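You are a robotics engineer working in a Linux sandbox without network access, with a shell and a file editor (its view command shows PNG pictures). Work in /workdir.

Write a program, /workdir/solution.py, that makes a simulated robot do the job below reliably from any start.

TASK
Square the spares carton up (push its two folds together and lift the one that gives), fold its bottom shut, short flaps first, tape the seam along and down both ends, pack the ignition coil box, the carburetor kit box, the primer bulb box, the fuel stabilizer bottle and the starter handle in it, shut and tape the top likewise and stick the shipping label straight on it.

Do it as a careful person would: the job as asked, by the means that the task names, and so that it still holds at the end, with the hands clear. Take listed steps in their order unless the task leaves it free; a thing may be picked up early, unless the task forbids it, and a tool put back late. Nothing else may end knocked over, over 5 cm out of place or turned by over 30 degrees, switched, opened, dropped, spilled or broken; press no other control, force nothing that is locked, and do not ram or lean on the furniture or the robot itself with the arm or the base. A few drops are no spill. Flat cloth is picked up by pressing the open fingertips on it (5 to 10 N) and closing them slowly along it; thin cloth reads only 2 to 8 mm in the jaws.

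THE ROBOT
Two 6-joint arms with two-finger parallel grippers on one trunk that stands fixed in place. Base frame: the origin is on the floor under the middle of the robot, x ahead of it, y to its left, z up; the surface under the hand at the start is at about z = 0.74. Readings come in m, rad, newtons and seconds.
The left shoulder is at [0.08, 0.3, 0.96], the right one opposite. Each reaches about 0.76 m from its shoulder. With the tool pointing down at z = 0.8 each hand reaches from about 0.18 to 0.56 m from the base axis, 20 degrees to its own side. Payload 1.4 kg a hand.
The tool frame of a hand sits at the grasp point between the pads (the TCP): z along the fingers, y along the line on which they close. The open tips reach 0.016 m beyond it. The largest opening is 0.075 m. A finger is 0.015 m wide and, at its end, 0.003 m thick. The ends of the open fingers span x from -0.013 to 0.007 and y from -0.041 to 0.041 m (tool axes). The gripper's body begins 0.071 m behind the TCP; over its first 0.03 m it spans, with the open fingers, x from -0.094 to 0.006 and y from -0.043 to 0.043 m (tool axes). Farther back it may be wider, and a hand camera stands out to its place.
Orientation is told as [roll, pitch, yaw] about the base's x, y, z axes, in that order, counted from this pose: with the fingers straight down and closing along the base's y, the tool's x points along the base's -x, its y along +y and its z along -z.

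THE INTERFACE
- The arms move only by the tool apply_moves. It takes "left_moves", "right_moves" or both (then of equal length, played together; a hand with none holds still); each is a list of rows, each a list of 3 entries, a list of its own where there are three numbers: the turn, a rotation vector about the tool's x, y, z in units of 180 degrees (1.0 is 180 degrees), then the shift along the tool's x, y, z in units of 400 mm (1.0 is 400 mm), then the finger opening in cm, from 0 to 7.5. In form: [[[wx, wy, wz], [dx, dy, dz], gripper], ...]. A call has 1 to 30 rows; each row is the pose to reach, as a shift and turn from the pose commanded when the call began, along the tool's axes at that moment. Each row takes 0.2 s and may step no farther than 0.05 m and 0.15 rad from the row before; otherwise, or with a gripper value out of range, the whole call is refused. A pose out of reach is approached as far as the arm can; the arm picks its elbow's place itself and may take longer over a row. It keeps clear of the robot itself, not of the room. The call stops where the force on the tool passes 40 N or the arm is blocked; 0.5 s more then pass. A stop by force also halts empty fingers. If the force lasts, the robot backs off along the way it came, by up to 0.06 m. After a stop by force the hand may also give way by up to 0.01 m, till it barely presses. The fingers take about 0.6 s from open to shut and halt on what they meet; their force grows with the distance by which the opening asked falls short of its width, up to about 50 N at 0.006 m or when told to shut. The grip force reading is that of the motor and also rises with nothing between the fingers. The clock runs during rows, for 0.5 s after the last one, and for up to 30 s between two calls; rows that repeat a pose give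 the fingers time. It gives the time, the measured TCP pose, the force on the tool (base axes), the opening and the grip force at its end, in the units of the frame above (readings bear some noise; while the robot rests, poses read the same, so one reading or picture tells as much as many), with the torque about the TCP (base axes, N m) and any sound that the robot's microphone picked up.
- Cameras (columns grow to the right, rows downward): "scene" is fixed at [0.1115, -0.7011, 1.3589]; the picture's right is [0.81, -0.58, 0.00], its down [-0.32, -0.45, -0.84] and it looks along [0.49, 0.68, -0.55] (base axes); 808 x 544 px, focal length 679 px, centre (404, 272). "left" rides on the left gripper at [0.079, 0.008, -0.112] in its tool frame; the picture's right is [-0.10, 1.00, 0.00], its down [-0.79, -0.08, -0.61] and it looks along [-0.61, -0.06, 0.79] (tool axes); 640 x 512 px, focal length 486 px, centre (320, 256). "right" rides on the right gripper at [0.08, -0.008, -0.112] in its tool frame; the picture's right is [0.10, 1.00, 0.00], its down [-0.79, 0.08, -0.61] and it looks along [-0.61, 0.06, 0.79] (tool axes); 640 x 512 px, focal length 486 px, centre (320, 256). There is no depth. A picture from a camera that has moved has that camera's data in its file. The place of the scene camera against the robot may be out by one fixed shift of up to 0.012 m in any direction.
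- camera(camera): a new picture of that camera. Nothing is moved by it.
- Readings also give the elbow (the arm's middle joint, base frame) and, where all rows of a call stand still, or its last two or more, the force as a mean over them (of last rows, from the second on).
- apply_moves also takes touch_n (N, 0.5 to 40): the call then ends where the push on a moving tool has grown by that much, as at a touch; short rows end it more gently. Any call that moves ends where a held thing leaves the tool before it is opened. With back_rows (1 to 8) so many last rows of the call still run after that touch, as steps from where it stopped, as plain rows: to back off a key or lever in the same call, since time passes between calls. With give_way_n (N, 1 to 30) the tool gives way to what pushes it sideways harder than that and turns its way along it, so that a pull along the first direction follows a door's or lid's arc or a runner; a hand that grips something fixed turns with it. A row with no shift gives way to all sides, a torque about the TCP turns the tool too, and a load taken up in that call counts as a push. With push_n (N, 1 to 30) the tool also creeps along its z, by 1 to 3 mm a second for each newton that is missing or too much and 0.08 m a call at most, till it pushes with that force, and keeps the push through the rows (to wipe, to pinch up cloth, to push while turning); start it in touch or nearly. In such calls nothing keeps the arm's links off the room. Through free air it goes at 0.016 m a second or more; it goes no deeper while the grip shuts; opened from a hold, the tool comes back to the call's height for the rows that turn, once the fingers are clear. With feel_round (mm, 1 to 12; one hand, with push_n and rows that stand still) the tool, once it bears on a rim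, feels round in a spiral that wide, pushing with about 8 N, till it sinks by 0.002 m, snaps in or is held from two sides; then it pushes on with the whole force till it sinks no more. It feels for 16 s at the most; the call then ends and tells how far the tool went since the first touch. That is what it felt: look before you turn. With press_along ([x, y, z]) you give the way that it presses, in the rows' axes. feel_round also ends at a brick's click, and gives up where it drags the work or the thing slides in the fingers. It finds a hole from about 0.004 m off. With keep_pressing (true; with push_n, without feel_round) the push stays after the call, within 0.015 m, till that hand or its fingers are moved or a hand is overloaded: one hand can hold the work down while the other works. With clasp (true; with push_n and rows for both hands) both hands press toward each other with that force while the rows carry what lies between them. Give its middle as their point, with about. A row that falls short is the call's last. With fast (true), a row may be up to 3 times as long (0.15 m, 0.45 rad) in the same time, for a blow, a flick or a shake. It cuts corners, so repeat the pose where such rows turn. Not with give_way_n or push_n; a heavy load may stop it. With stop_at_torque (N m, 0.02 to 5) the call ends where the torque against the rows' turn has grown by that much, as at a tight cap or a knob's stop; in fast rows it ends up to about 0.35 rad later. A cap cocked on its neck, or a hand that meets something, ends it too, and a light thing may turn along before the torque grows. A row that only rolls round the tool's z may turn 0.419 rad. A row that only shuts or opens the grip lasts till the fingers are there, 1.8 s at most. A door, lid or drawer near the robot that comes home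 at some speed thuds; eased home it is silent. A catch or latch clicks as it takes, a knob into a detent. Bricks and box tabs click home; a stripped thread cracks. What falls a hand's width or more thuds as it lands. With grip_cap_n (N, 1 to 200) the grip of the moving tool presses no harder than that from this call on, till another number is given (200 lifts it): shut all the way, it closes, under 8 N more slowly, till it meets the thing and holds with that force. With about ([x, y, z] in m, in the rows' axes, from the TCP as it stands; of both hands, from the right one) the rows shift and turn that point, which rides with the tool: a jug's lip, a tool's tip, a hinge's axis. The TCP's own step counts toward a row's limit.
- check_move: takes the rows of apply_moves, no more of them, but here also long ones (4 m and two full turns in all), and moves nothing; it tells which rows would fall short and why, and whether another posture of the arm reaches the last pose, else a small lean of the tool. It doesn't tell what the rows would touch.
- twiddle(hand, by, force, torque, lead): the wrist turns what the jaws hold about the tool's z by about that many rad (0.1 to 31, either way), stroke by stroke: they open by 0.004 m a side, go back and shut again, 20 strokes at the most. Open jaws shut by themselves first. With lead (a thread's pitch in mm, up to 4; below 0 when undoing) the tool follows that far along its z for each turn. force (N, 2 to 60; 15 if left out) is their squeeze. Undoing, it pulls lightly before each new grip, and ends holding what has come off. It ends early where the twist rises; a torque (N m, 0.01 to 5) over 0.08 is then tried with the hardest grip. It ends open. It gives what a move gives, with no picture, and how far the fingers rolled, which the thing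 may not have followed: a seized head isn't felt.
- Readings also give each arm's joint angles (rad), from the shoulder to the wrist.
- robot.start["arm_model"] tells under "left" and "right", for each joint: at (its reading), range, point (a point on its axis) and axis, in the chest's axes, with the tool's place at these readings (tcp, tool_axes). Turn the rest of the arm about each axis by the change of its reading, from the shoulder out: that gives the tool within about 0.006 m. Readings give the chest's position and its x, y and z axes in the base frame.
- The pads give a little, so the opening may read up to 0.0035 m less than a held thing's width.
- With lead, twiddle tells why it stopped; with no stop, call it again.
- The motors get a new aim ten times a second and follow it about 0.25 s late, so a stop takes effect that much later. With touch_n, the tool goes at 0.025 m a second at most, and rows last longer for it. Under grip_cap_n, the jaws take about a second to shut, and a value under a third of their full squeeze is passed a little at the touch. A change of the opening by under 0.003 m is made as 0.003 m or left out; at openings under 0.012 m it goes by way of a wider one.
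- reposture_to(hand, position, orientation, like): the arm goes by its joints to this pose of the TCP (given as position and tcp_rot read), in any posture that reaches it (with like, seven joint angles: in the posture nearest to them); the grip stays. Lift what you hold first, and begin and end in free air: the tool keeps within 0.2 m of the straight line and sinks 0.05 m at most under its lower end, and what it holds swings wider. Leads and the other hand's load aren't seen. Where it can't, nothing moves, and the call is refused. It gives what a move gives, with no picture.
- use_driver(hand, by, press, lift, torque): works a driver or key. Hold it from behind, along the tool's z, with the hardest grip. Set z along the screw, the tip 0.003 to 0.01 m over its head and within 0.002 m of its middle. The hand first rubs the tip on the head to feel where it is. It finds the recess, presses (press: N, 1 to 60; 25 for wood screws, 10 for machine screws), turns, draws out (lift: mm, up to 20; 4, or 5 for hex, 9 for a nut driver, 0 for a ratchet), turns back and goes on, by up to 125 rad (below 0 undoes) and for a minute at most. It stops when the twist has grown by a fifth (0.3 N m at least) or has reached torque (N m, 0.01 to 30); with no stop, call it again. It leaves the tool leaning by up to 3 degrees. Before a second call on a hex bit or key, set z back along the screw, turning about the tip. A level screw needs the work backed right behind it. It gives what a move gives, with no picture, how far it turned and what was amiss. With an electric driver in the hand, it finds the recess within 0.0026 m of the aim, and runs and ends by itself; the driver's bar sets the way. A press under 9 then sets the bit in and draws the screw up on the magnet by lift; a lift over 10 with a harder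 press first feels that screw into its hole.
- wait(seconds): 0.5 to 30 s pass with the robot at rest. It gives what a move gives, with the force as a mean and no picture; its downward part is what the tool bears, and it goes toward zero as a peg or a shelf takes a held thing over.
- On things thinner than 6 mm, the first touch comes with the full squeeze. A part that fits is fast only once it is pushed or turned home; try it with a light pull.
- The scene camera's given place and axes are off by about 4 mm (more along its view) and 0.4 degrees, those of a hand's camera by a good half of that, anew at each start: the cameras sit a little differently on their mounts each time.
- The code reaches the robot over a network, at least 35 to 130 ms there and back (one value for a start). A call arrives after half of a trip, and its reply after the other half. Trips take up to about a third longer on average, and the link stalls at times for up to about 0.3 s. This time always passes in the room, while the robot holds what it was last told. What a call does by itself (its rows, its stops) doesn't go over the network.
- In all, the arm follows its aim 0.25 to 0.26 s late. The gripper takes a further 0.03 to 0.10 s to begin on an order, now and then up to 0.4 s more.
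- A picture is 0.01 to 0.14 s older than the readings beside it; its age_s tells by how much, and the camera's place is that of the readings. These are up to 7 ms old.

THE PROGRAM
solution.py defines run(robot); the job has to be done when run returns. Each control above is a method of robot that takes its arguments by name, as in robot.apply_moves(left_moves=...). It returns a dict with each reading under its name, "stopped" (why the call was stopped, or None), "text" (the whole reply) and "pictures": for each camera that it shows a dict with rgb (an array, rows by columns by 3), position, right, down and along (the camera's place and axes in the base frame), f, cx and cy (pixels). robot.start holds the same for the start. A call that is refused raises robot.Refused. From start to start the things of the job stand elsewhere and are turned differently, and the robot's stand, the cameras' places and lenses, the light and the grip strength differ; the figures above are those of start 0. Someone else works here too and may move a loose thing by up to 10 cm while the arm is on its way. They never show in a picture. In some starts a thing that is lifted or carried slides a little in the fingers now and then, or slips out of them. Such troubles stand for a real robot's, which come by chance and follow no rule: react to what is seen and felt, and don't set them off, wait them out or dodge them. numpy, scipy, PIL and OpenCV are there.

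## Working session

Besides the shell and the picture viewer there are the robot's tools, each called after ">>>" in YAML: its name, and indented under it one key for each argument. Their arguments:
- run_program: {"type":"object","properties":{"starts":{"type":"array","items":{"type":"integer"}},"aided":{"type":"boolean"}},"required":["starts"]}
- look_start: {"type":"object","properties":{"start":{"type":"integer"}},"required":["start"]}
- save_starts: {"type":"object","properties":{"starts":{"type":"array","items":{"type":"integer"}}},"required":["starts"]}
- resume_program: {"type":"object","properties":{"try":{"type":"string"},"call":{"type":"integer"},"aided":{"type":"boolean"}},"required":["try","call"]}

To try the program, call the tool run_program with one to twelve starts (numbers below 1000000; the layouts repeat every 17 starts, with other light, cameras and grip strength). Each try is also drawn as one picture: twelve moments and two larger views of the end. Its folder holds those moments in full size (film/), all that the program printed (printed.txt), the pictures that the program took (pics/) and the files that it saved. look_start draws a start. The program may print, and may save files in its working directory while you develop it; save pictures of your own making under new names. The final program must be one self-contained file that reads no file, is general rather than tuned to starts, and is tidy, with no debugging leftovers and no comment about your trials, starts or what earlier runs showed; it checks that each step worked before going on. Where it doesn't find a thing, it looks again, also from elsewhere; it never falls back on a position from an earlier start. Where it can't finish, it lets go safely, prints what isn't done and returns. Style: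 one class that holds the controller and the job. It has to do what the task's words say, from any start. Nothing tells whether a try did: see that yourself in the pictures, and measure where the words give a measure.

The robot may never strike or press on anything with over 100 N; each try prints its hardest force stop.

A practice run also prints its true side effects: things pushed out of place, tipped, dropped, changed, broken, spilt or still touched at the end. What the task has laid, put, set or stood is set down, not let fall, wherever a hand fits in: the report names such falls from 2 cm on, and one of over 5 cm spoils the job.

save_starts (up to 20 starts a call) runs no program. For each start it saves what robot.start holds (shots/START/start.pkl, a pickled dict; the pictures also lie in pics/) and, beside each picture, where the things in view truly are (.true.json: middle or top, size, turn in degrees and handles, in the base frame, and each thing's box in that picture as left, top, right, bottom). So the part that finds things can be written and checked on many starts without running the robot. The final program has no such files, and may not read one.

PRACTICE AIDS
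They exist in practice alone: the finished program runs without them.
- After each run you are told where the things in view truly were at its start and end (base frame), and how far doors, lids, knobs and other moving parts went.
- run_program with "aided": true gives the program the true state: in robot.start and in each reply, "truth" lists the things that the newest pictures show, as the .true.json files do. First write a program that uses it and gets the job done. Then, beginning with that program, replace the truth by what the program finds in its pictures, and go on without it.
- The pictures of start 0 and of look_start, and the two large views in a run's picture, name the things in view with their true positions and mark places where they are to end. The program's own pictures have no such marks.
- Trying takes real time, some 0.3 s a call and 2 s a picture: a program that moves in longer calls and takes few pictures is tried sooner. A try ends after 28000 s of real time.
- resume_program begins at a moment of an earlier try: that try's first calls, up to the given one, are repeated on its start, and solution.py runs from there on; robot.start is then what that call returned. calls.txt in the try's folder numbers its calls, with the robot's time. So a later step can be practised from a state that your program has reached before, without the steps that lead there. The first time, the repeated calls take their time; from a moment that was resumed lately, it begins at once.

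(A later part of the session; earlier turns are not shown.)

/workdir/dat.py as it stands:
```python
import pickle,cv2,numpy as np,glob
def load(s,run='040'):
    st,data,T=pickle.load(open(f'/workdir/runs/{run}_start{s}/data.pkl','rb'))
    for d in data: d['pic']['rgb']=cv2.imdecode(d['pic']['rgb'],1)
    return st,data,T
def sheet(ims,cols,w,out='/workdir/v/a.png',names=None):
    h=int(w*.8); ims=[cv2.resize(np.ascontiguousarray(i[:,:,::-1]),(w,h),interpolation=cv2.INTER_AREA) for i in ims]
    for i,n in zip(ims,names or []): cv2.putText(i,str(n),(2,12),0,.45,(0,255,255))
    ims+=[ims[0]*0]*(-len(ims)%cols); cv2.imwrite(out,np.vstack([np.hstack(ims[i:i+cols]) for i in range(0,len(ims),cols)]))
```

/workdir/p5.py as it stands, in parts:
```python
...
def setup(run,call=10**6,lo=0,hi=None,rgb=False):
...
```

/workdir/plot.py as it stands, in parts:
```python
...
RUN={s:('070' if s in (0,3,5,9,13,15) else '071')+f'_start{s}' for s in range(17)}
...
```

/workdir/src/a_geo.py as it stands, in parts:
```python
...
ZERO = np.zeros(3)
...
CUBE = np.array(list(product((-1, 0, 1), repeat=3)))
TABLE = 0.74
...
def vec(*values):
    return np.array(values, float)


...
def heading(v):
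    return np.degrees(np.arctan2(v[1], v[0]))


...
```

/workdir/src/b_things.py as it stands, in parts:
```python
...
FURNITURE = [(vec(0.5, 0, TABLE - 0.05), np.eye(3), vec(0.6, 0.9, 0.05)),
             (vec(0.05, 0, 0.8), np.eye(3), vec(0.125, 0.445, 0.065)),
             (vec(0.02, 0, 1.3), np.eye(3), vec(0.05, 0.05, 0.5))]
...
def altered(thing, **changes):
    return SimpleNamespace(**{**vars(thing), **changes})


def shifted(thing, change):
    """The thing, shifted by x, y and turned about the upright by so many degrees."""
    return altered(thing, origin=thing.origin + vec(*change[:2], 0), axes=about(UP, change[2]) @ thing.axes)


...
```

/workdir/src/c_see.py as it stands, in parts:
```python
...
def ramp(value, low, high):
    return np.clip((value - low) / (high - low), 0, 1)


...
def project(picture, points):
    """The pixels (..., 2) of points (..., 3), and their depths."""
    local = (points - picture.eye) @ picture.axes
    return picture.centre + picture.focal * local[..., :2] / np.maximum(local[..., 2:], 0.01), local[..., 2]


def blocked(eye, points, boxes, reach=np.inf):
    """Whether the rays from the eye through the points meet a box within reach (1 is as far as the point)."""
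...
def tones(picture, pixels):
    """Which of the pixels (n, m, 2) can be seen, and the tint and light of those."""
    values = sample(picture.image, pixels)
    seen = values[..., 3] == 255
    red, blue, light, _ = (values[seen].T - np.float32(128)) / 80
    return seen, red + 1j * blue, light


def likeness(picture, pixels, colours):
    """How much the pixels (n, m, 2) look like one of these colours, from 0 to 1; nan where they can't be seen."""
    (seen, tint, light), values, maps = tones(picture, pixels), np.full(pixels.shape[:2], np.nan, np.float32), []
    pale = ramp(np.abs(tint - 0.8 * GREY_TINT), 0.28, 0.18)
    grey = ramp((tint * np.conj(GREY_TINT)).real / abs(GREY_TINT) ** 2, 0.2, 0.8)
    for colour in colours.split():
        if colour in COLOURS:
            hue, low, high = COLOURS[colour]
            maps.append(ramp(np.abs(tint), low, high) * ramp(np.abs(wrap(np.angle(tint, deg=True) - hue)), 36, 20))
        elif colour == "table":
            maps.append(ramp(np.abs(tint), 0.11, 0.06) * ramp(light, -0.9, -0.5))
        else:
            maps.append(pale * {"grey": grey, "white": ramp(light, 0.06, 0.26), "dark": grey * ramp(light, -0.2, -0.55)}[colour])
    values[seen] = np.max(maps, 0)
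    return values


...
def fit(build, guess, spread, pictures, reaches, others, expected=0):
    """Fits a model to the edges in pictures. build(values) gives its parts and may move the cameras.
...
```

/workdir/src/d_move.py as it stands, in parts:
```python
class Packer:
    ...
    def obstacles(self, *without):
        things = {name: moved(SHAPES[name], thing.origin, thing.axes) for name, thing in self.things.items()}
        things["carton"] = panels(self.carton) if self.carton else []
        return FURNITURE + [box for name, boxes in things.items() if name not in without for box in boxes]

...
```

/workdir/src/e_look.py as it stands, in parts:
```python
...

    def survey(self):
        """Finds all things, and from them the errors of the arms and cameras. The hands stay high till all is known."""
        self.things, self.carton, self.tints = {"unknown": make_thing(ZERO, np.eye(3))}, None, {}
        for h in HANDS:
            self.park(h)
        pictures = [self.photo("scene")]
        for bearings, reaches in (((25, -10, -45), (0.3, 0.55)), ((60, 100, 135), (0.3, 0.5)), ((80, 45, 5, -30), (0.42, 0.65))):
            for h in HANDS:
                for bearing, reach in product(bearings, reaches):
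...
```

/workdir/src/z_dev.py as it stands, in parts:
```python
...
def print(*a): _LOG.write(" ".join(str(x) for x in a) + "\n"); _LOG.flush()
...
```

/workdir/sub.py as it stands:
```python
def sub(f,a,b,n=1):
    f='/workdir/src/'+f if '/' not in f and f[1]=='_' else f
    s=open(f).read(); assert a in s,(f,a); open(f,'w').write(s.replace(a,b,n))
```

```bash
cd /workdir; cat src/i_pack.py src/z_dev.py; cat plot.py p12.py; cat fake.py fk.py b2.sh la.sh m.sh
```

```text
    # ------------------------------------------------------------ packing

    def slot(self, name):
        """A spare's pose in the carton."""
        axes = about(UP, heading(self.seam(90)[1]))
        return make_thing(self.carton.origin - (HEIGHT / 2 - 1.5 * CARD) * UP + axes @ SPARES[name].slot, axes)

    def plan_move(self, name, thing, goal, rise, leans=(0,)):
        """How the left hand takes a spare from one pose to another: its grip in the spare's axes, and how it lands."""
        spare, tip = SPARES[name], np.diag([1.0, -1.0, -1.0])
        way, end, tilt, ahead, lean, pitch = np.array(list(product(
            (0, 180), (0, 180), (-40, -30, -20, -15, -10, -5, 0, 10, 20, 30, 40), np.unique(np.linspace(*spare.stretch, 5)),
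            leans, (0, 7, -7)))).T
        G = about(UP, way) @ about(Y, -tilt) @ tip
        g = np.outer(ahead, X) + max(0.005, spare.size[2] - 0.019) * UP - G @ TIP
        A = goal.axes @ about(X, lean) @ about(Y, pitch) @ about(UP, end)
        o = goal.origin + np.outer(np.abs(A[:, 2, :2]) @ spare.size[:2] / 2, UP)
        boxes, table = self.obstacles(name)[1:], FURNITURE[:1]
        take, put = (thing.origin + g @ thing.axes.T, thing.axes @ G), (o + np.einsum("nij,nj->ni", A, g), A @ G)
        stages = [(p + up * UP, R, boxes, table) for (p, R), ups in ((put, (0, rise / 3, rise)), (take, (0, 0.06))) for up in ups]
        costs = 8 * abs(ahead - np.mean(spare.stretch)) + abs(lean) / 100 + abs(tilt) / 300 + abs(pitch) / 50
        k, worth = self.best("left", stages, costs, 100 * spare.width + 0.5)
        print("   move plan", name, None if k is None else (way[k], end[k], tilt[k], ahead[k], lean[k], pitch[k]), worth)
        return SimpleNamespace(name=name, worth=worth, rise=rise, grip=k is not None and (g[k], G[k]),
                               goal=k is not None and make_thing(o[k], A[k]))

    def plan_stowing(self, name, thing):
        across, height = SPARES[name].slot[1:]
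        return self.plan_move(name, thing, self.slot(name), HEIGHT + 0.03 - height, np.sign(across) * vec(0, 5, 10, 14))

    def plan_staging(self, name):
        """A move to a free place on the table that is handy for the left hand and out of the carton's way."""
        thing, boxes = self.things[name], self.obstacles(name)[1:]
        spots = [make_thing(COLUMN + TABLE * UP + reach * level(bearing), about(UP, bearing + twist))
                 for reach, bearing, twist in product((0.3, 0.36, 0.42), range(-10, 50, 10), (0, 40, -40))]
        spots = [spot for spot in spots if box_distance(spot.origin, boxes).min() > 0.07 and self.out_of_the_way(spot)]
        for spot in sorted(spots, key=lambda spot: norm(spot.origin - thing.origin))[:20]:
            plan = self.plan_move(name, thing, spot, 0.05)
            if plan.worth > 0.1:
                return plan
        return None

    def out_of_the_way(self, thing):
        return thing.origin[1] - self.place[1] > 0.27

    def take_spare(self, plan):
        hand, thing, spare = self.hand["left"], self.things[plan.name], SPARES[plan.name]
        p, R = thing.origin + thing.axes @ plan.grip[0], thing.axes @ plan.grip[1]
        self.travel("left", p + 0.06 * UP, R, min(7.5, 100 * spare.width + 2.2))
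        self.move({"left": [(p + 0.022 * UP,)]}, speed=0.08)
        self.settle("left", within=0.002)
        self.move({"left": [(p,)]}, speed=0.04)
        self.nudge("left", grip=0, hold=5, grip_cap_n=SPARE_SQUEEZE)
        print("   grip", self.reading["left_width"], self.reading["left_grasp_force"])
        del self.things[plan.name]
        hand.held, hand.weight = spare_balls(plan.name, *plan.grip), 0.7
        hand.middle = (spare.size[2] / 2 * UP - plan.grip[0]) @ plan.grip[1]
        ok = self.nudge("left", 0.05 * UP, speed=0.06); print("   weight", self.felt("left").round(1)); return ok

    def put_spare(self, plan):
        goal = plan.goal
        p, R = goal.origin + goal.axes @ plan.grip[0], goal.axes @ plan.grip[1]
        self.travel("left", p + plan.rise * UP, R)
        self.settle("left", within=0.002)
        self.move({"left": [(p + 0.02 * UP,)]}, speed=0.08)
        self.settle("left", within=0.002)
        self.move({"left": [(p, R, None, -1.0 * UP)]}, speed=0.03, hold=1)
        self.trace("put", "left")
        self.let_go("left", 100 * SPARES[plan.name].width + 0.9)
        self.move({"left": [(p + 0.03 * UP,)]}, speed=0.05)
        self.move({"left": [(p + plan.rise * UP,)]})
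        self.things[plan.name] = make_thing(goal.origin - np.abs(goal.axes[2, :2]) @ SPARES[plan.name].size[:2] / 2 * UP,
                                            about(UP, heading(goal.axes[:, 0])))

    def pack(self):
        self.park("right")
        for name in SPARES:
            for _ in range(3):
                plan = self.plan_stowing(name, self.things[name])
                direct = plan.worth > 0
                plan = plan if direct else self.plan_staging(name)
                self.take_spare(plan)
                self.put_spare(plan)
                self.trace("packed", "left"); print("     slot", self.things[name].origin)
                if direct:
                    break
            self.see_carton()

    # ------------------------------------------------------------ the label

    def take_label(self):
        feeder = self.things["label feeder"]
        inward = feeder.axes[:, 1]
        grid = list(product((28, 35, 42), (1, -1)))
        R = np.array([frame(inward * cos(tilt) - UP * sin(tilt), flip * np.cross(UP, inward)) for tilt, flip in grid])
        p = feeder.origin + feeder.axes @ LABEL_END + PINCH * inward - R @ TIP
        away = 0.09 * (0.6 * UP - 0.8 * inward)
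        k, _ = self.best("right", [(p + shift, R, self.obstacles()) for shift in (ZERO, -0.035 * inward, away)],
                         np.array([tilt / 30 for tilt, _ in grid]), 3.0)
        if k is None:
            raise RuntimeError("the label is out of reach")
        self.travel("right", p[k] - 0.035 * inward, R[k], 3.0)
        self.settle("right")
        self.move({"right": [(p[k],)]}, speed=0.04)
        self.nudge("right", grip=0, hold=4)
        self.nudge("right", away, speed=0.05)
        self.nudge("right", 0.05 * UP)
        return grid[k]

    def lay_label(self, tilt, flip):
        """Lands the label's free end, lowers it taut, and lets go while the left hand holds it down."""
        top, along = self.seam(90)
        top = top + 0.028 * np.cross(UP, along)
        R, free = frame(along * cos(tilt) - UP * sin(tilt), flip * np.cross(UP, along)), LABEL[1] - PINCH
        self.hand["right"].held = np.array([[x, -flip * 0.25 * z, z, 0.015] for x in (-0.025, 0.025) for z in (0.04, 0.07, 0.1)])

        def at(angle, rise=0.0):
            return top + LABEL[1] / 2 * along + 0.99 * free * (UP * sin(angle) - along * cos(angle)) + rise * UP - R @ TIP, R

        self.park("left")
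        self.travel("right", *at(tilt + 14, 0.03))
        self.settle("right")
        self.move({"right": [at(angle) for angle in np.linspace(tilt + 14, 5, 6)]}, speed=0.04)
        self.hand["right"].held = np.zeros((0, 4))
        spots, boxes = touching(top, UP, self.turns), self.obstacles("carton")
        k, _ = self.best("left", [(spots + x * along + z * UP, self.turns, boxes, panels(self.carton), other)
                                  for x, z, other in ((0.035, 0, self.balls("right")), (0.035, 0.03, self.balls("right")), (-0.05, 0, None))],
                         1 + self.turns[:, :, 2] @ unit(UP + 0.5 * along))
        self.travel("left", spots[k] + 0.035 * along + 0.03 * UP, self.turns[k], 0)
        self.move({"left": [(spots[k] + 0.035 * along,), (None, None, None, -6 * UP)]}, speed=0.05)
        self.nudge("right", grip=1.0, hold=2)
        self.nudge("right", -0.04 * along, speed=0.04)
        self.nudge("right", 0.05 * (UP - along))
        self.park("right")
        way = [(None, None, None, ZERO), (self.aim("left")[0] + 0.008 * UP,)]
        for i, x in enumerate(np.linspace(0.047, -0.047, 6)):
            for y in (-0.025, 0, 0.025)[::1 - 2 * (i % 2)]:
                p = spots[k] + x * along + y * np.cross(UP, along)
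                way += [(p + 0.008 * UP,), (p, None, None, -2.4 * UP), (p, None, None, -4.8 * UP), (p,), (p, None, None, -2.4 * UP), (p + 0.008 * UP, None, None, ZERO)]
        self.move({"left": way}, speed=0.14)
        self.nudge("left", 0.04 * UP)


import pickle, os, time as _time, traceback
np.set_printoptions(precision=4, suppress=True, linewidth=220)
_LOG = open("log.txt", "w") if os.getcwd() != "/workdir" else __import__("sys").stdout
_print = print
def print(*a): _LOG.write(" ".join(str(x) for x in a) + "\n"); _LOG.flush()
WN = ["front", "right", "back", "left"]
class Spy:
    def __init__(s, robot, dev): s.robot, s.dev, s.start, s.Refused = robot, dev, robot.start, robot.Refused
    def __getattr__(s, name):
        def call(**kw):
            r = getattr(s.robot, name)(**kw); s.dev.n += 1; s.dev.upd(r)
            x = [l for l in r.get("text", "").split("\n") if l and not l.startswith(("t:", "left_", "right_", "chest", "right joints", "left joints", "stops so far"))]
            if r.get("stopped") or "out of reach" in r.get("text", ""): print("  STOP", s.dev.n, x)
            elif name != "camera" and x: print("  TEXT", s.dev.n, x)
            return r
        return call
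def true_pose(t, n): return vec(*t["centre"][:2], t["yaw"] + 90 * ("handle" in n))
class Dev(Packer):
    def __init__(s, robot, state=None):
        s.n = 0; s.k = 0; s.T = {}; s.seen = {}; s.upd(robot.start); s._fake = getattr(robot, "rows", None) == 0
        start = robot.start
        if state:
            first = pickle.load(open(f"/workdir/runs/{state[0]}/pics.pkl", "rb"))
            robot.start = start = dict(first, **{k: v for k, v in start.items() if k != "pictures"})
        else: pickle.dump(start, open("pics.pkl", "wb"))
        super().__init__(Spy(robot, s))
        if state:
            pickle.dump(first, open("pics.pkl", "wb"))
            f = open(f"/workdir/runs/{state[0]}/states.pkl", "rb"); got = None
            try:
                while True:
                    n, b = pickle.load(f)
                    if n <= state[1]: got = b
            except EOFError: pass
            s.__dict__.update(pickle.loads(got)); s.n = state[1]
    def upd(s, r):
        if r.get("truth"): s.seen = {t["name"].replace("red ", ""): t for t in r["truth"]}; s.T.update(s.seen)
    def keep(s, picture, shot, cover):
        if s._fake: return
        rec = dict(n=s.n, t=s.reading["t"], png=cv2.imencode(".png", shot["rgb"], [16, 1])[1], cover=np.float32(cover), truth=s.seen,
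                   **{k: v for k, v in vars(picture).items() if k != "image"})
        picture.n = s.n
        with open("pics.pkl", "ab") as f: pickle.dump(rec, f)
    def off(s, name, thing):
        if name == "carton":
            c = s.true_carton(s.T)
            if c is None: return "?"
            R = thing.axes @ c.axes.T
            return "%.0f %.0f %.0f mm %.1f deg sk %.0f/%.0f" % (*(1e3 * (thing.origin - c.origin)), np.degrees(rotvec_of(R))[2], thing.skew, c.skew)
        if name not in s.T: return "at %.3f %.3f %.0f" % (*thing.origin[:2], heading(thing.axes[:, 0]))
        t = true_pose(s.T[name], name)
        return "%.0f %.0f mm %.1f deg" % (*(1e3 * (thing.origin[:2] - t[:2])), wrap(heading(thing.axes[:, 0]) - t[2], 180 if "box" in name else 360))
    def judge(s, name, found):
        print("   find", name[:7], f"#{s.n}", " | ".join(s.off(name, t) + " %.2f %d" % (sh, t.seen) for t, sh in sorted(found, key=lambda x: -x[1])[:2]))
    def mark(s, name):
        print("MARK", name, "call", s.n, "t", s.reading["t"], "cpu %.0f" % _time.process_time()); s.save()
    def save(s):
        b = pickle.dumps({k: v for k, v in s.__dict__.items() if k not in ("robot", "reading", "turns") and not k.startswith("_")})
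        with open("states.pkl", "ab") as f: pickle.dump((s.n, b), f)
    def play(s, rows, **kw):
        s.save()
        try: return super().play(rows, **kw)
        finally: s.save()
    def true_carton(s, T=None):
        T = s.seen if T is None else T
        c = altered(s.carton) if s.carton else make_carton(ZERO, np.eye(3), 2.); c.flaps = c.flaps.copy(); names = {"spares carton": 0}
        for i, w in enumerate(WN):
            if i: names[f"spares carton {w} wall"] = i
            for e, en in enumerate(("bottom", "top")):
                n = f"spares carton {w} {en} flap"; names[n] = 4 + 4 * e + i
                if n in T: c.flaps[e, i] = T[n]["now"]
            if i and f"spares carton {w} wall" in T: a = T[f"spares carton {w} wall"]["now"]; c.skew = 180 - a if i == 2 else a
        c0 = altered(c, origin=ZERO, axes=np.eye(3)); P = panels(c0); A, B = [], []
        for n, k in names.items():
            if n in T:
                A.append(P[k][0]); B.append(T[n]["centre"])
                if k >= 4: A.append(flap_frame(c0, k // 4 - 1, k % 4, 0)[0]); B.append(T[n]["pivot"])
        if len(A) < 4: return None
        A, B = np.array(A), np.array(B); R = Rotation.align_vectors(B - B.mean(0), A - A.mean(0))[0].as_matrix()
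        c.axes, c.origin = R, B.mean(0) - R @ A.mean(0); c.known = [k for n, k in names.items() if n in T]
        return c
    def show(s, c):
        if c is None: return "unseen"
        z = c.axes[:, 2]; f = lambda e: " ".join("%d" % c.flaps[e, i] if 4 + 4 * e + i in getattr(c, "known", range(12)) else "?" for i in range(4))
        return f"at {c.origin.round(3)} x {heading(c.axes[:, 0]):.1f} z {z.round(2)} skew {c.skew:.0f} bot [{f(0)}] top [{f(1)}]"
    def rep(s, *hands):
        for h in hands or HANDS:
            (p, R), (a, Ra) = s.pose(h), s.aim(h)
            print(f"  #{s.n} t={s.reading['t']} {h[0]} pt", s.point(h).round(3), "e", (1e3 * (s.point(h) - a - Ra @ s.hand[h].contact)).round(1), "deg", np.degrees(rotvec_of(R @ Ra.T)).round(1), "F", s.reading[h + "_ft_force"], "w", s.reading[h + "_width"], s.reading[h + "_grasp_force"])
    def snap(s, name, *cams):
        s.k += 1; T = {}
        for c in cams or ("scene",):
            p = s.robot.camera(camera=c)["pictures"][c]; T.update(s.seen)
            cv2.imwrite(f"s{s.k:02d}_{name}_{c}.jpg", np.ascontiguousarray(p["rgb"][:, :, ::-1]), [1, 90])
        c = s.true_carton(T); print("==", name, f"#{s.n}", s.show(c)); return c
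    def true_things(s):
        s.things = {n: make_thing(vec(*t["centre"][:2], TABLE if n not in SPARES else t["foot_top_z"][0]), about(UP, true_pose(t, n)[2])) for n, t in s.T.items() if n in SHAPES}
    def trace(s, name, *cams):
        s.snap(name, "scene", *cams); s.rep()
    def sweep(s,works,goal):
        ok=super().sweep(works,goal)
        if s._fake:
            s.move({w.hand:[w.at(goal)] for w in works})
            for w in works: w.angle=goal
        return ok or s._fake
    def probe(s): pass
from p5 import *
RUN={s:('070' if s in (0,3,5,9,13,15) else '071')+f'_start{s}' for s in range(17)}
def layout(s):
    P,_=setup(RUN[s],hi=-1); P.things.pop('unknown',0)
    for n in LOOKS:
        if n not in P.things: t=P.T[n]; P.things[n]=make_thing(vec(*t['centre'][:2],TABLE),about(UP,true_pose(t,n)[2]))
    return P
def plot(P,title='',sc=330):
    im=np.full((370,int(1.42*sc),3),255,'u1'); f=lambda p:(int(im.shape[1]/2-p[1]*sc),int(295-p[0]*sc))
    def box(b,col): cv2.polylines(im,[cv2.convexHull(np.array([f(b[0]+b[1]@(c*b[2])) for c in CUBE]))],True,col,1,cv2.LINE_AA)
    box(FURNITURE[1],(150,150,150))
    for y in(.3,-.3): cv2.circle(im,f((.06,y)),int(.53*sc),(220,220,220))
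    if hasattr(P,'place'): cv2.circle(im,f(P.place),int(.13*sc),(200,200,255))
    for b in panels(P.carton): box(b,(190,130,0))
    for n,t in P.things.items():
        for b in moved(SHAPES[n],t.origin,t.axes)[:1 if n=='leaflet' else 9]+moved([LABEL_BOX]*(n=='label feeder'),t.origin,t.axes): box(b,{'i':(0,0,255),'c':(0,160,0),'p':(255,140,0),'f':(200,0,0),'t':(255,0,0)}.get(n[0],(0,0,0)))
    cv2.putText(im,str(title),(3,14),0,.5,(0,0,0)); return im
if __name__=='__main__':
    ims=[]
    for s in range(17):
        P=layout(s); P.place=vec(.4,-.01); ims.append(plot(P,s))
    sheet(ims,5,390)
from plot import *
import p5; pr=print; p5.print=lambda *a:0
P=layout(3); P.things={}; P.legs=.041
def W(f):
    try: return f()
    except RuntimeError: return -9
def flaps(end,fl,st,r,side=1,asides=(0,)): return W(lambda:min(w.worth for w in P.plan_flaps(end,fl,st,r,side,asides)))
def gun():
    (top,along),(runs,places,normals)=P.seam(),P.tape_way(); k=np.r_[0,np.arange(0,len(runs),25),-1]
    pl=places[k]; pl[0]+=.025*normals[0]
    G=[gun_pose(p,along,np.interp(r,[-0.14,-0.1,-0.02,0.1,0.135],[5,0,-5,-45,-52])) for p,r in zip(pl,runs[k])]+[gun_pose(places[-1]+.03*normals[-1],along,-30)]
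    P.hand['right'].held=gun_balls(); e=P.ease('right',np.array([g[0] for g in G]),np.array([g[1] for g in G]),2.2,P.obstacles('carton')); P.hand['right'].held=np.zeros((0,4))
    R=frame(-along*sin(38)-UP*cos(38),along); p=np.array([touching(top+.068*along+z*UP,UP,R) for z in (0,.08)])
    return e.min(),P.ease('left',p,np.array([R,R]),7.5,P.obstacles('carton')).min()
for x,y in list(product((.35,.38,.41,.44),(-.04,0,.04)))[int(sys.argv[1])::2]:
    o=vec(x,y,0); F=np.zeros((2,4)); out=[]
    lying=standing(make_carton(o,about(UP,-90)@about(X,-90))); down=standing(lying,axes=lying.axes@about(X,-90)); 
    if down.axes[2,2]>0: down=standing(lying,axes=lying.axes@about(X,90))
    P.carton=lying; out+=['tip',P.plan_carry(lying,down)[1]]
    P.carton=down; out+=['short',flaps(BOTTOM,SHORT,[(90,),(45,),(0,),(None,.004),(None,.02)],.055)]
    P.carton=bent(down,BOTTOM,SHORT,50); out+=[flaps(BOTTOM,SHORT,[(145,),(90,),(None,),(None,.02)],.05,1,(0,.02,-.02))]
    a=bent(down,BOTTOM,SHORT,86); b=shifted(a,(0,0,60)); out+=['turn',P.plan_carry(a,b)[1]]
    P.carton=b; out+=['long',flaps(BOTTOM,LONG,[(90,),(45,),(0,),(None,.004),(None,.02)],.055)]
    P.carton=bent(b,BOTTOM,range(4),90); out+=['gun',*gun()]
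    up=standing(bent(make_carton(o,about(UP,90)),BOTTOM,range(4),90)); P.carton=up
    out+=['| splay',flaps(TOP,SHORT,[(None,.012),(None,.012,FLAP+.02),(-18,),(-45,),(-80,)],.056,-1,(0,.02,-.02))]
    P.carton=bent(up,TOP,SHORT,-44); out+=['short',flaps(TOP,SHORT,[(90,),(45,),(0,),(None,.004),(None,.02)],.055)]
    th=make_thing(vec(.36,.4,TABLE),np.eye(3)); out+=['stow',min(P.plan_stowing(n,th).worth for n in list(SPARES)[:4])]
    a=bent(up,TOP,SHORT,86); b=shifted(a,(0,0,60)); out+=['turn',P.plan_carry(a,b)[1]]
    P.carton=b; out+=['long',flaps(TOP,LONG,[(90,),(45,),(0,),(None,.004),(None,.02)],.055)]
    P.carton=bent(b,TOP,range(4),90); out+=['gun',*gun()]
    pr(x,y,*[v if isinstance(v,str) else '%.2f'%v for v in out])
"""kinematic stand-in for the robot, to check plans offline"""
import pickle,sys,numpy as np
class Fake:
    class Refused(Exception): pass
    def __init__(s,G,start=3,q=None,truth=None):
        s.G=G; s.start=pickle.load(open(f'/workdir/shots/{start}/start.pkl','rb')); s.r=dict(s.start); s.truth=truth
        s.arm={h:G['make_arm'](s.start['arm_model'][h],np.array(s.start['chest position']),np.array(s.start['chest axes'])) for h in G['HANDS']}
        s.cmd={h:(np.array(s.r[h+'_position']),G['Rotation'].from_euler('xyz',s.r[h+'_tcp_rot']).as_matrix()@G['DOWN']) for h in s.arm}
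        for h,c in (q or {}).items(): s.put(h,*c)
        s.start=dict(s.r,truth=truth); s.rows=0
    def put(s,h,p,R):
        G=s.G; s.cmd[h]=(p,R); q,m=G['inverse'](s.arm[h],p,R)
        s.r[h+'_position']=p; s.r[h+'_tcp_rot']=G['Rotation'].from_matrix(R@G['DOWN']).as_euler('xyz'); s.r[h+'_joint angles']=np.insert(q[0],2,0)
    def apply_moves(s,**kw):
        G=s.G
        for h in s.arm:
            if h+'_moves' in kw:
                rows=kw[h+'_moves']; assert len(rows)<=30; p0,R0=s.cmd[h]; n=len(rows)
                for w,d,g in rows:
                    p,R=p0+R0@np.array(d)*.4,R0@G['turn'](np.array(w)*np.pi)
                    assert np.linalg.norm(p-s.cmd[h][0])<.05 and np.linalg.norm(G['rotvec_of'](R.T@s.cmd[h][1]))<.15
                    s.put(h,p,R)
        return s.wait(.2*n+.5)
    def wait(s,seconds): s.r['t']=round(s.r['t']+seconds,1); return dict(s.r,stopped=None,text='',truth=s.truth)
    def camera(s,camera): return dict(pictures={camera:s.start['pictures'][camera]},truth=s.truth)
"""python fk.py START : runs solution.py on the kinematic stand-in"""
import sys,runpy,time,os,fake,lay
os.chdir('/workdir'); st=int(sys.argv[1]); T=list(lay.truth(st).values()); os.makedirs('tmp/f',exist_ok=True); os.chdir('tmp/f')
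G=runpy.run_path('/workdir/solution.py'); t=time.time()
try: G['run'](fake.Fake(G,st,truth=T))
finally: print(open('log.txt').read()[-int(sys.argv[2]) if len(sys.argv)>2 else -6000:]); print('cpu',round(time.time()-t,1))
#!/bin/bash
cat src/[a-y]_*.py src/z_dev.py "$@" > solution.py; python3 -m py_compile solution.py
#!/bin/bash
# ./la.sh [include-regex] [width] [run] : logs of all starts of the last run
r=${3:-$(ls -d runs/* | sort | tail -1 | cut -c6-8)}
for d in $(ls -d runs/${r}_* | sort -t t -k3 -n); do echo "--- $d"; grep -E "${1:-.}" $d/log.txt | sed 's/array//g;s/np.float64//g;s/  */ /g' | cut -c1-${2:-130}; done
#!/bin/bash
d=$(ls -d runs/* | sort | tail -1); python3 -c "import cv2,numpy;cv2.imwrite('v/a.png',numpy.zeros((8,8,3),'u1'))"; python3 mont.py v/a.png $1 $2 $d/${3:-s}*${4}.jpg 2>/dev/null; echo $d
```

```bash
cd /workdir; cat p5.py; cat p11.py; cat e30.py; python3 plot.py 2>&1 | tail -3
```

```text
"""offline harness on pics.pkl / states.pkl"""
import glob,sys,time,os,pickle
os.chdir('/workdir')
from dat import sheet
exec(''.join(open(f).read() for f in sorted(glob.glob('/workdir/src/[a-z]_*.py'))))
class Rob:
    rows=0; Refused=Exception
def records(run):
    f=open(f'/workdir/runs/{run}/pics.pkl','rb'); yield pickle.load(f)
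    try:
        while True: yield pickle.load(f)
    except EOFError: pass
def setup(run,call=10**6,lo=0,hi=None,rgb=False):
    it=records(run); r=Rob(); r.start=next(it); os.makedirs('tmp/p',exist_ok=True); os.chdir('tmp/p'); P=Dev(r,state=(run,call)); os.chdir('/workdir'); pics=[]
    P.save=lambda:0
    for d in it:
        if not lo<=d['n']<=(hi or call): continue
        p=SimpleNamespace(**d); im=cv2.imdecode(p.png,1)
        hid=shadow(p,p.cover); hid[410:]|=p.source in HANDS; p.image=develop(im,hid); pics.append(p)
        if rgb: p.rgb=im
        del p.png
    P.place_cameras(pics)
    if run<'072' and pics: P.learn_tints(pics)
    else:
        for p in pics: balance(p,P.tints[p.source])
    return P,pics
def draw(P,p,name,thing,size=None,mag=1):
    im=cv2.resize(p.rgb,None,fx=mag,fy=mag,interpolation=cv2.INTER_CUBIC); U=[]
    for b,c in parts_of(name,thing):
        w,pl,px,nm=outline(p,b,P.obstacles(name,'unknown'))
        if not len(w): continue
        sc=p.focal/max(norm(b[0][0]-p.eye),.15); off,vis=find_edges(p,c,px,nm,max(3,round(.006*sc))); U+=list(px[vis])
        for u,o,v in zip(px,off,vis):
            if v: cv2.circle(im,tuple((u*mag*16-8).astype(int)),24,(0,255,0) if abs(o)<max(2,.003*sc) else (255,0,255),-1,cv2.LINE_AA,4)
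    if len(U)<8: return None
    if size is None: return im
    c=(np.min(U,0)+np.max(U,0))/2*mag; s=int(max(np.ptp(U,axis=0).max()*1.3,size)*mag)
    return cv2.getRectSubPix(im,(int(s*1.25),s),tuple(c))
from plot import *
ims=[]
g=np.dstack([*np.mgrid[1.05:-.1:-.004,.8:-.8:-.004]]); W=np.dstack([g,np.full(g.shape[:2],TABLE)])
for s in map(int,sys.argv[1:]):
    P,pics=setup(RUN[s]); A=[]
    for p in pics:
        seen,t,l=tones(p,project(p,W)[0]); a=np.full(W.shape[:2],np.nan,'f4'); a[seen]=np.abs(t)+.1*np.maximum(-l-.5,0)
        a[project(p,W)[1]<.05]=np.nan
        a[blocked(p.eye,W.reshape(-1,3),FURNITURE[1:],1).reshape(a.shape)]=np.nan; A.append(a)
    import warnings; warnings.simplefilter('ignore')
    A=np.array(A); m=np.nanmedian(A,0); im=np.uint8(np.dstack([np.nan_to_num(np.clip(1-m/.16,0,1),nan=c) for c in (.5,0,0)])*255).copy()
    f=lambda p:(int((.8-p[1])/.004),int((1.05-p[0])/.004))
    L=P.things['leaflet']; cv2.circle(im,f(L.origin),4,(0,0,255),-1)
    for x in (.2,.3,.4): cv2.line(im,f((x,.05)),f((x,-.05)),(255,255,0))
    ims.append(im)
sheet(ims,4,440,names=sys.argv[1:])
def run(robot):
    d = Dev(robot)
    try:
        d.survey()
    except Exception: print(traceback.format_exc()[-600:])
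    d.mark("survey")
    if d.carton: print("END carton", d.off("carton", d.carton))
    for n, t in d.things.items(): print("END", n[:7], d.off(n, t))
    import resource; print("mem", resource.getrusage(0).ru_maxrss // 1024)
```

View /workdir/v/a.png

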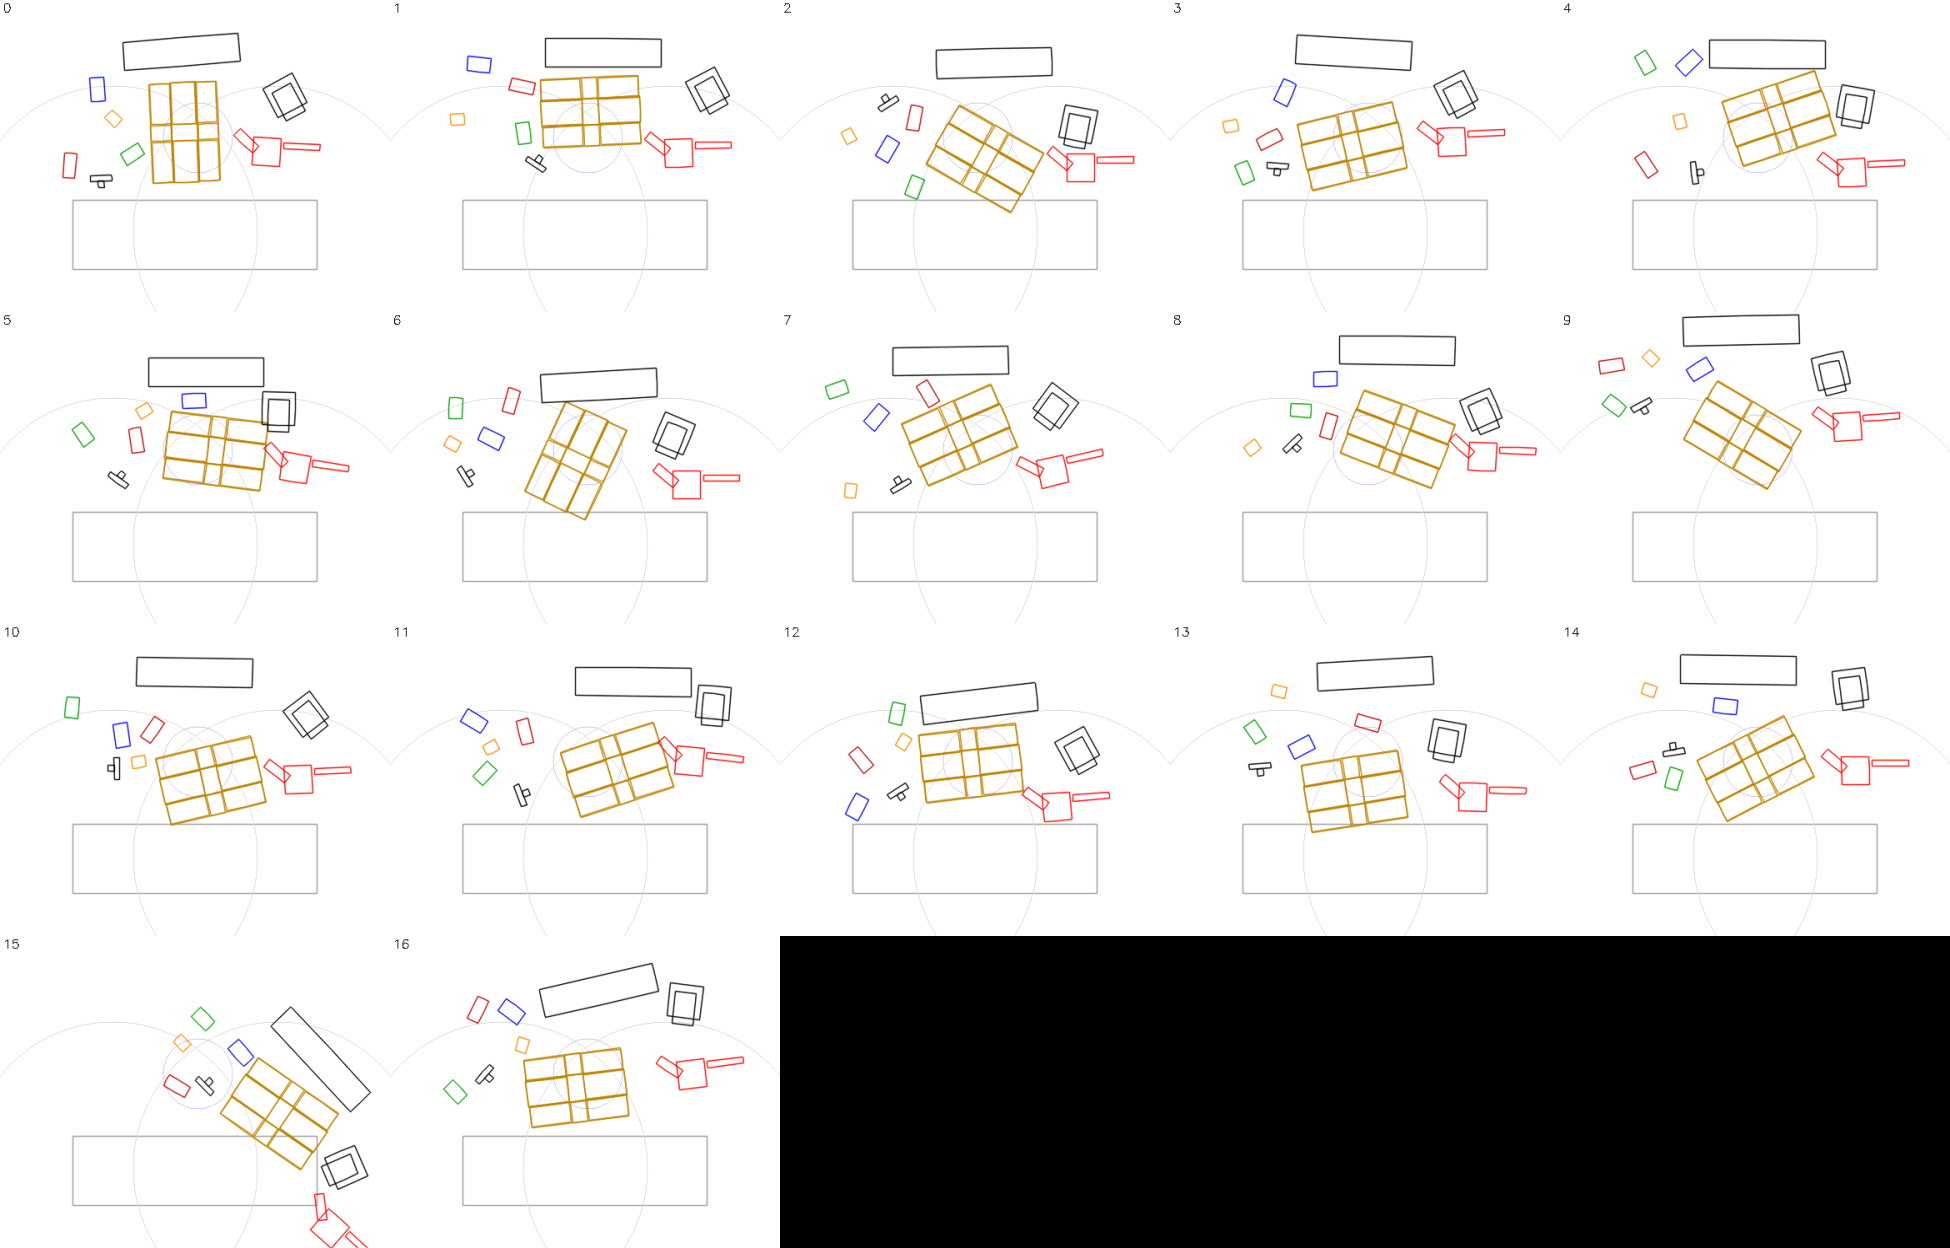

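```bash
cd /workdir; python3 - <<'E'
from sub import sub
sub('c_see.py','ramp(np.abs(tint), 0.11, 0.06) * ramp(light, -0.9, -0.5))','ramp(np.abs(tint), 0.11, 0.06) * ramp(light, -0.9, -0.5))\n        elif colour == "bare":\n            maps.append(ramp(np.abs(tint), 0.065, 0.03) * ramp(light, -0.9, -0.5))')
sub('e_look.py','''    def survey(self):''','''    def find_table(self, pictures):
        """Fits the table's top, from the leaflet that stands near its back edge."""
        leaflet = self.things["leaflet"]
        guess = altered(leaflet, origin=leaflet.origin - 0.195 * leaflet.axes[:, 1])

        def top(change):
            return [(shifted(guess, change).origin, shifted(guess, change).axes, vec(0.6, 0.345, 0.0005))]

        change, share, seen = fit(lambda trial: [(top(trial), "bare")], ZERO, vec(0.04, 0.04, 8), pictures,
                           (0.12, 0.08, 0.05, 0.03, 0.02), self.obstacles()[1:])
        print("   table", change, round(share, 2), seen)  #D
        self.table = top(change)[0]

    def survey(self):''')
E
cat > p13.py <<'E'
from plot import *
ims=[]
g=np.dstack([*np.mgrid[1.1:-.3:-.005,.8:-.9:-.005]]); W=np.dstack([g,np.full(g.shape[:2],TABLE)])
for s in map(int,sys.argv[1:]):
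    P,pics=setup(RUN[s]); A=[]; P.things.pop('unknown',0)
    for p in pics:
        seen,t,l=tones(p,project(p,W)[0]); a=np.full(W.shape[:2],np.nan,'f4'); a[seen]=np.abs(t)+.1*np.maximum(-l-.5,0)
        a[project(p,W)[1]<.05]=np.nan
        a[blocked(p.eye,W.reshape(-1,3),FURNITURE[1:],1).reshape(a.shape)]=np.nan; A.append(a)
    import warnings; warnings.simplefilter('ignore')
    A=np.array(A); m=np.nanmedian(A,0); im=np.uint8(np.dstack([np.nan_to_num(np.clip(1-m/.16,0,1),nan=c) for c in (.5,0,0)])*255).copy()
    f=lambda p:(int((.8-p[1])/.005),int((1.1-p[0])/.005))
    t=time.time(); P.find_table(pics); b=P.table; print(s,b[0],heading(b[1][:,0]),time.time()-t)
    cv2.polylines(im,[cv2.convexHull(np.array([f(b[0]+b[1]@(c*b[2])) for c in CUBE]))],True,(0,255,0),1)
    ims.append(im)
sheet(ims,6,300,names=sys.argv[1:])
E
python3 p13.py $(seq 0 16) 2>&1 | tail -40; cat tmp/p/log.txt | tail -3
```

```text
   table [-0.0227 -0.0382 -4.4456] 0.69 1462
0 [ 0.5387 -0.0005  0.74  ] -89.8559770800009 0.5656442642211914
   table [0.0349 0.018  0.4173] 0.71 1416
1 [ 0.5915 -0.0484  0.74  ] -89.82474936953822 0.6348536014556885
   table [-0.0372  0.02   -1.2555] 0.7 802
2 [ 0.4832 -0.0535  0.74  ] -89.8602696694335 0.4275972843170166
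   table [-0.0197 -0.0563  2.9178] 0.63 1367
3 [ 0.5389 -0.0074  0.74  ] -90.39656474562601 0.5477902889251709
   table [-0.0049 -0.0081  0.0452] 0.78 1459
4 [ 0.547  -0.0524  0.74  ] -90.36815215854293 0.5410878658294678
   table [ 0.0023 -0.0134  0.1841] 0.78 1506
5 [ 0.5329 -0.0537  0.74  ] -89.88431607520599 0.5498039722442627
   table [ 0.0034  0.0566 -3.1486] 0.65 918
6 [ 0.4861 -0.0023  0.74  ] -90.00719677107357 0.37692904472351074
   table [-0.0298 -0.0296 -0.2711] 0.76 1502
7 [0.5415 0.0573 0.74  ] -89.36824043951967 0.5528724193572998
   table [-0.0189  0.0139  0.5448] 0.59 1448
8 [ 0.5896 -0.1012  0.74  ] -90.0989220977243 0.49604249000549316
   table [-0.0395  0.0044 -1.3617] 0.43 1165
9 [0.6413 0.0514 0.74  ] -90.10729987904939 0.30867528915405273
   table [-0.0361 -0.0571  0.9341] 0.63 1353
10 [ 0.5362 -0.0532  0.74  ] -90.03644736399792 0.5128545761108398
   table [-0.0019  0.0701  0.6716] 0.84 1385
11 [ 0.5365 -0.1038  0.74  ] -90.01790978479636 0.6317875385284424
   table [ 0.0217 -0.0215 -6.584 ] 0.55 1048
12 [ 0.484  -0.0549  0.74  ] -89.66197934366694 0.44831013679504395
   table [-0.0285 -0.0048 -3.77  ] 0.75 1277
13 [ 0.54   -0.0505  0.74  ] -90.42177869330678 0.49163055419921875
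   table [-0.0443 -0.0586  0.8219] 0.66 1520
14 [0.5379 0.0036 0.74  ] -89.90141777653714 0.6033954620361328
   table [-0.0761 -0.0705  1.55  ] 0.46 882
15 [ 0.2736 -0.4207  0.74  ] -135.15232543574234 0.3630838394165039
   table [ -0.0057   0.0351 -12.8553] 0.44 1797
16 [ 0.5488 -0.0484  0.74  ] -89.97229519429897 0.6761908531188965cat: tmp/p/log.txt: No such file or directory
```

View /workdir/v/a.png

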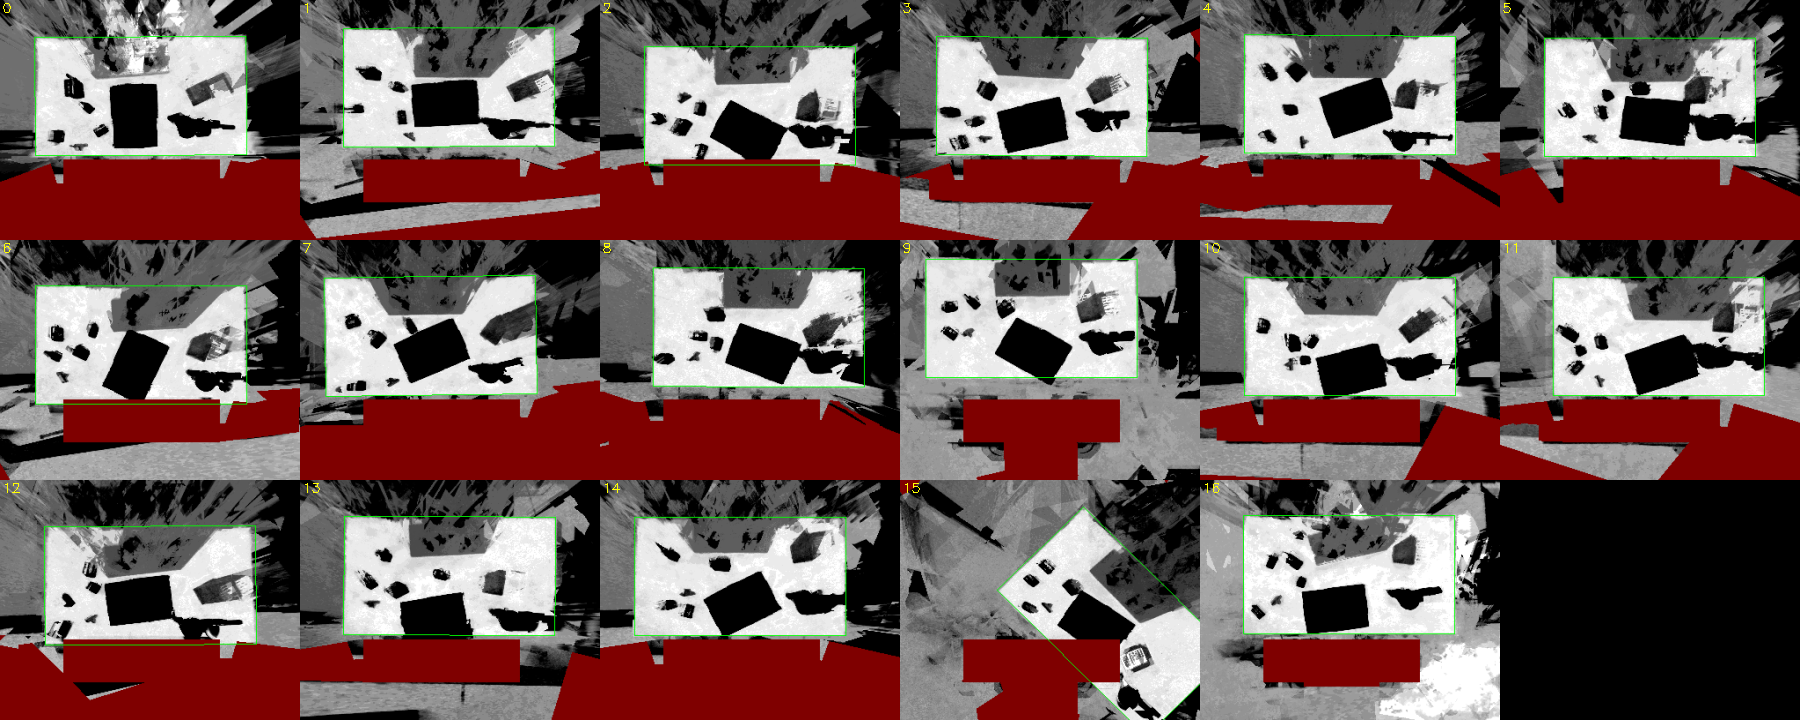

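```bash
cd /workdir; cat runs/*/log.txt | grep -E "STOP|TEXT" | sed -E 's/[0-9]+(\.[0-9]+)?/N/g' | sort | uniq -c | sort -rn | cut -c1-330 | head -30; cat e29.py | head -60; cat sub.py
```

```text
     47   TEXT N ['heard: rip']
     27   TEXT N ['stops so far: N, the hardest at N N']
     16   STOP N ["right hand out of reach, approached as far as the arm can: row N (row N: the arm would meet the robot's body; short by N m and N rad)"]
      7   TEXT N ['heard: rip, rip']
      5   TEXT N ['heard: snap']
      3   TEXT N ['heard: snap, rip']
      3   STOP N ["right hand out of reach, approached as far as the arm can: row N (row N: the arm can't take that pose from this posture; short by N m and N rad)"]
      3   STOP N ["left hand out of reach, approached as far as the arm can: row N (row N: the arm can't take that pose from this posture; short by N m and N rad)"]
      2   STOP N stopped in row N (right hand): the held thing left the tool; the commanded pose is now the measured one ["right joints allow a turn about the tool's z of: [N, -N]", 'stopped in row N (right hand): the held thing left the tool; the commanded pose is now the measured one']
      2   STOP N ['stops so far: N, the hardest at N N', 'stopped in row N (right hand): the force on the tool passed its limit at N N (the readings are from after the stop); the commanded pose is now the measured one']
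      2   STOP N ['left hand out of reach, approached as far as the arm can: row N (row N: the arm would meet the other arm; short by N m and N rad)']
      1   STOP N ['stops so far: N, the hardest at N N', 'stopped in row N (right hand): the arm was blocked; the commanded pose is now the measured one']
      1   STOP N ['stops so far: N', 'stopped in row N (left hand): the arm was blocked (forearm on the other arm); the commanded pose is now the measured one']
      1   STOP N ['stopped in row N (right hand): the held thing left the tool; the commanded pose is now the measured one']
      1   STOP N ['left hand out of reach, approached as far as the arm can: row N (row N: joint N at its end (N is at the shoulder); short by N m and N rad)']
      1   STOP N ["stopped in row N (left hand): the force on the tool changed by as much as was asked; the commanded pose now lies on the row's line, as far along as the tool got"]
      1   STOP N None ['right hand out of reach, approached as far as the arm can: row N (row N: the arm would meet the other arm; short by N m and N rad)', "right joints allow a turn about the tool's z of: [N, N]"]
      1   STOP N None ['right hand out of reach, approached as far as the arm can: row N (row N: the arm would meet the other arm; short by N m and N rad)', "right joints allow a turn about the tool's z of: [N, N]", 'the left forearm leant on something, up to N N']
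def run(robot):
    d=resume3(robot,'059_start3',113)
    d.carton.flaps[0]=90; d.carton=standing(d.carton); d.see_carton(); d.mark('taped')
    d.place=vec(.39,0,0); d.stand(TOP,90); d.mark('upright')
    d.splay(); d.see_carton(); d.mark('splayed')
def sub(f,a,b,n=1):
    f='/workdir/src/'+f if '/' not in f and f[1]=='_' else f
    s=open(f).read(); assert a in s,(f,a); open(f,'w').write(s.replace(a,b,n))
```

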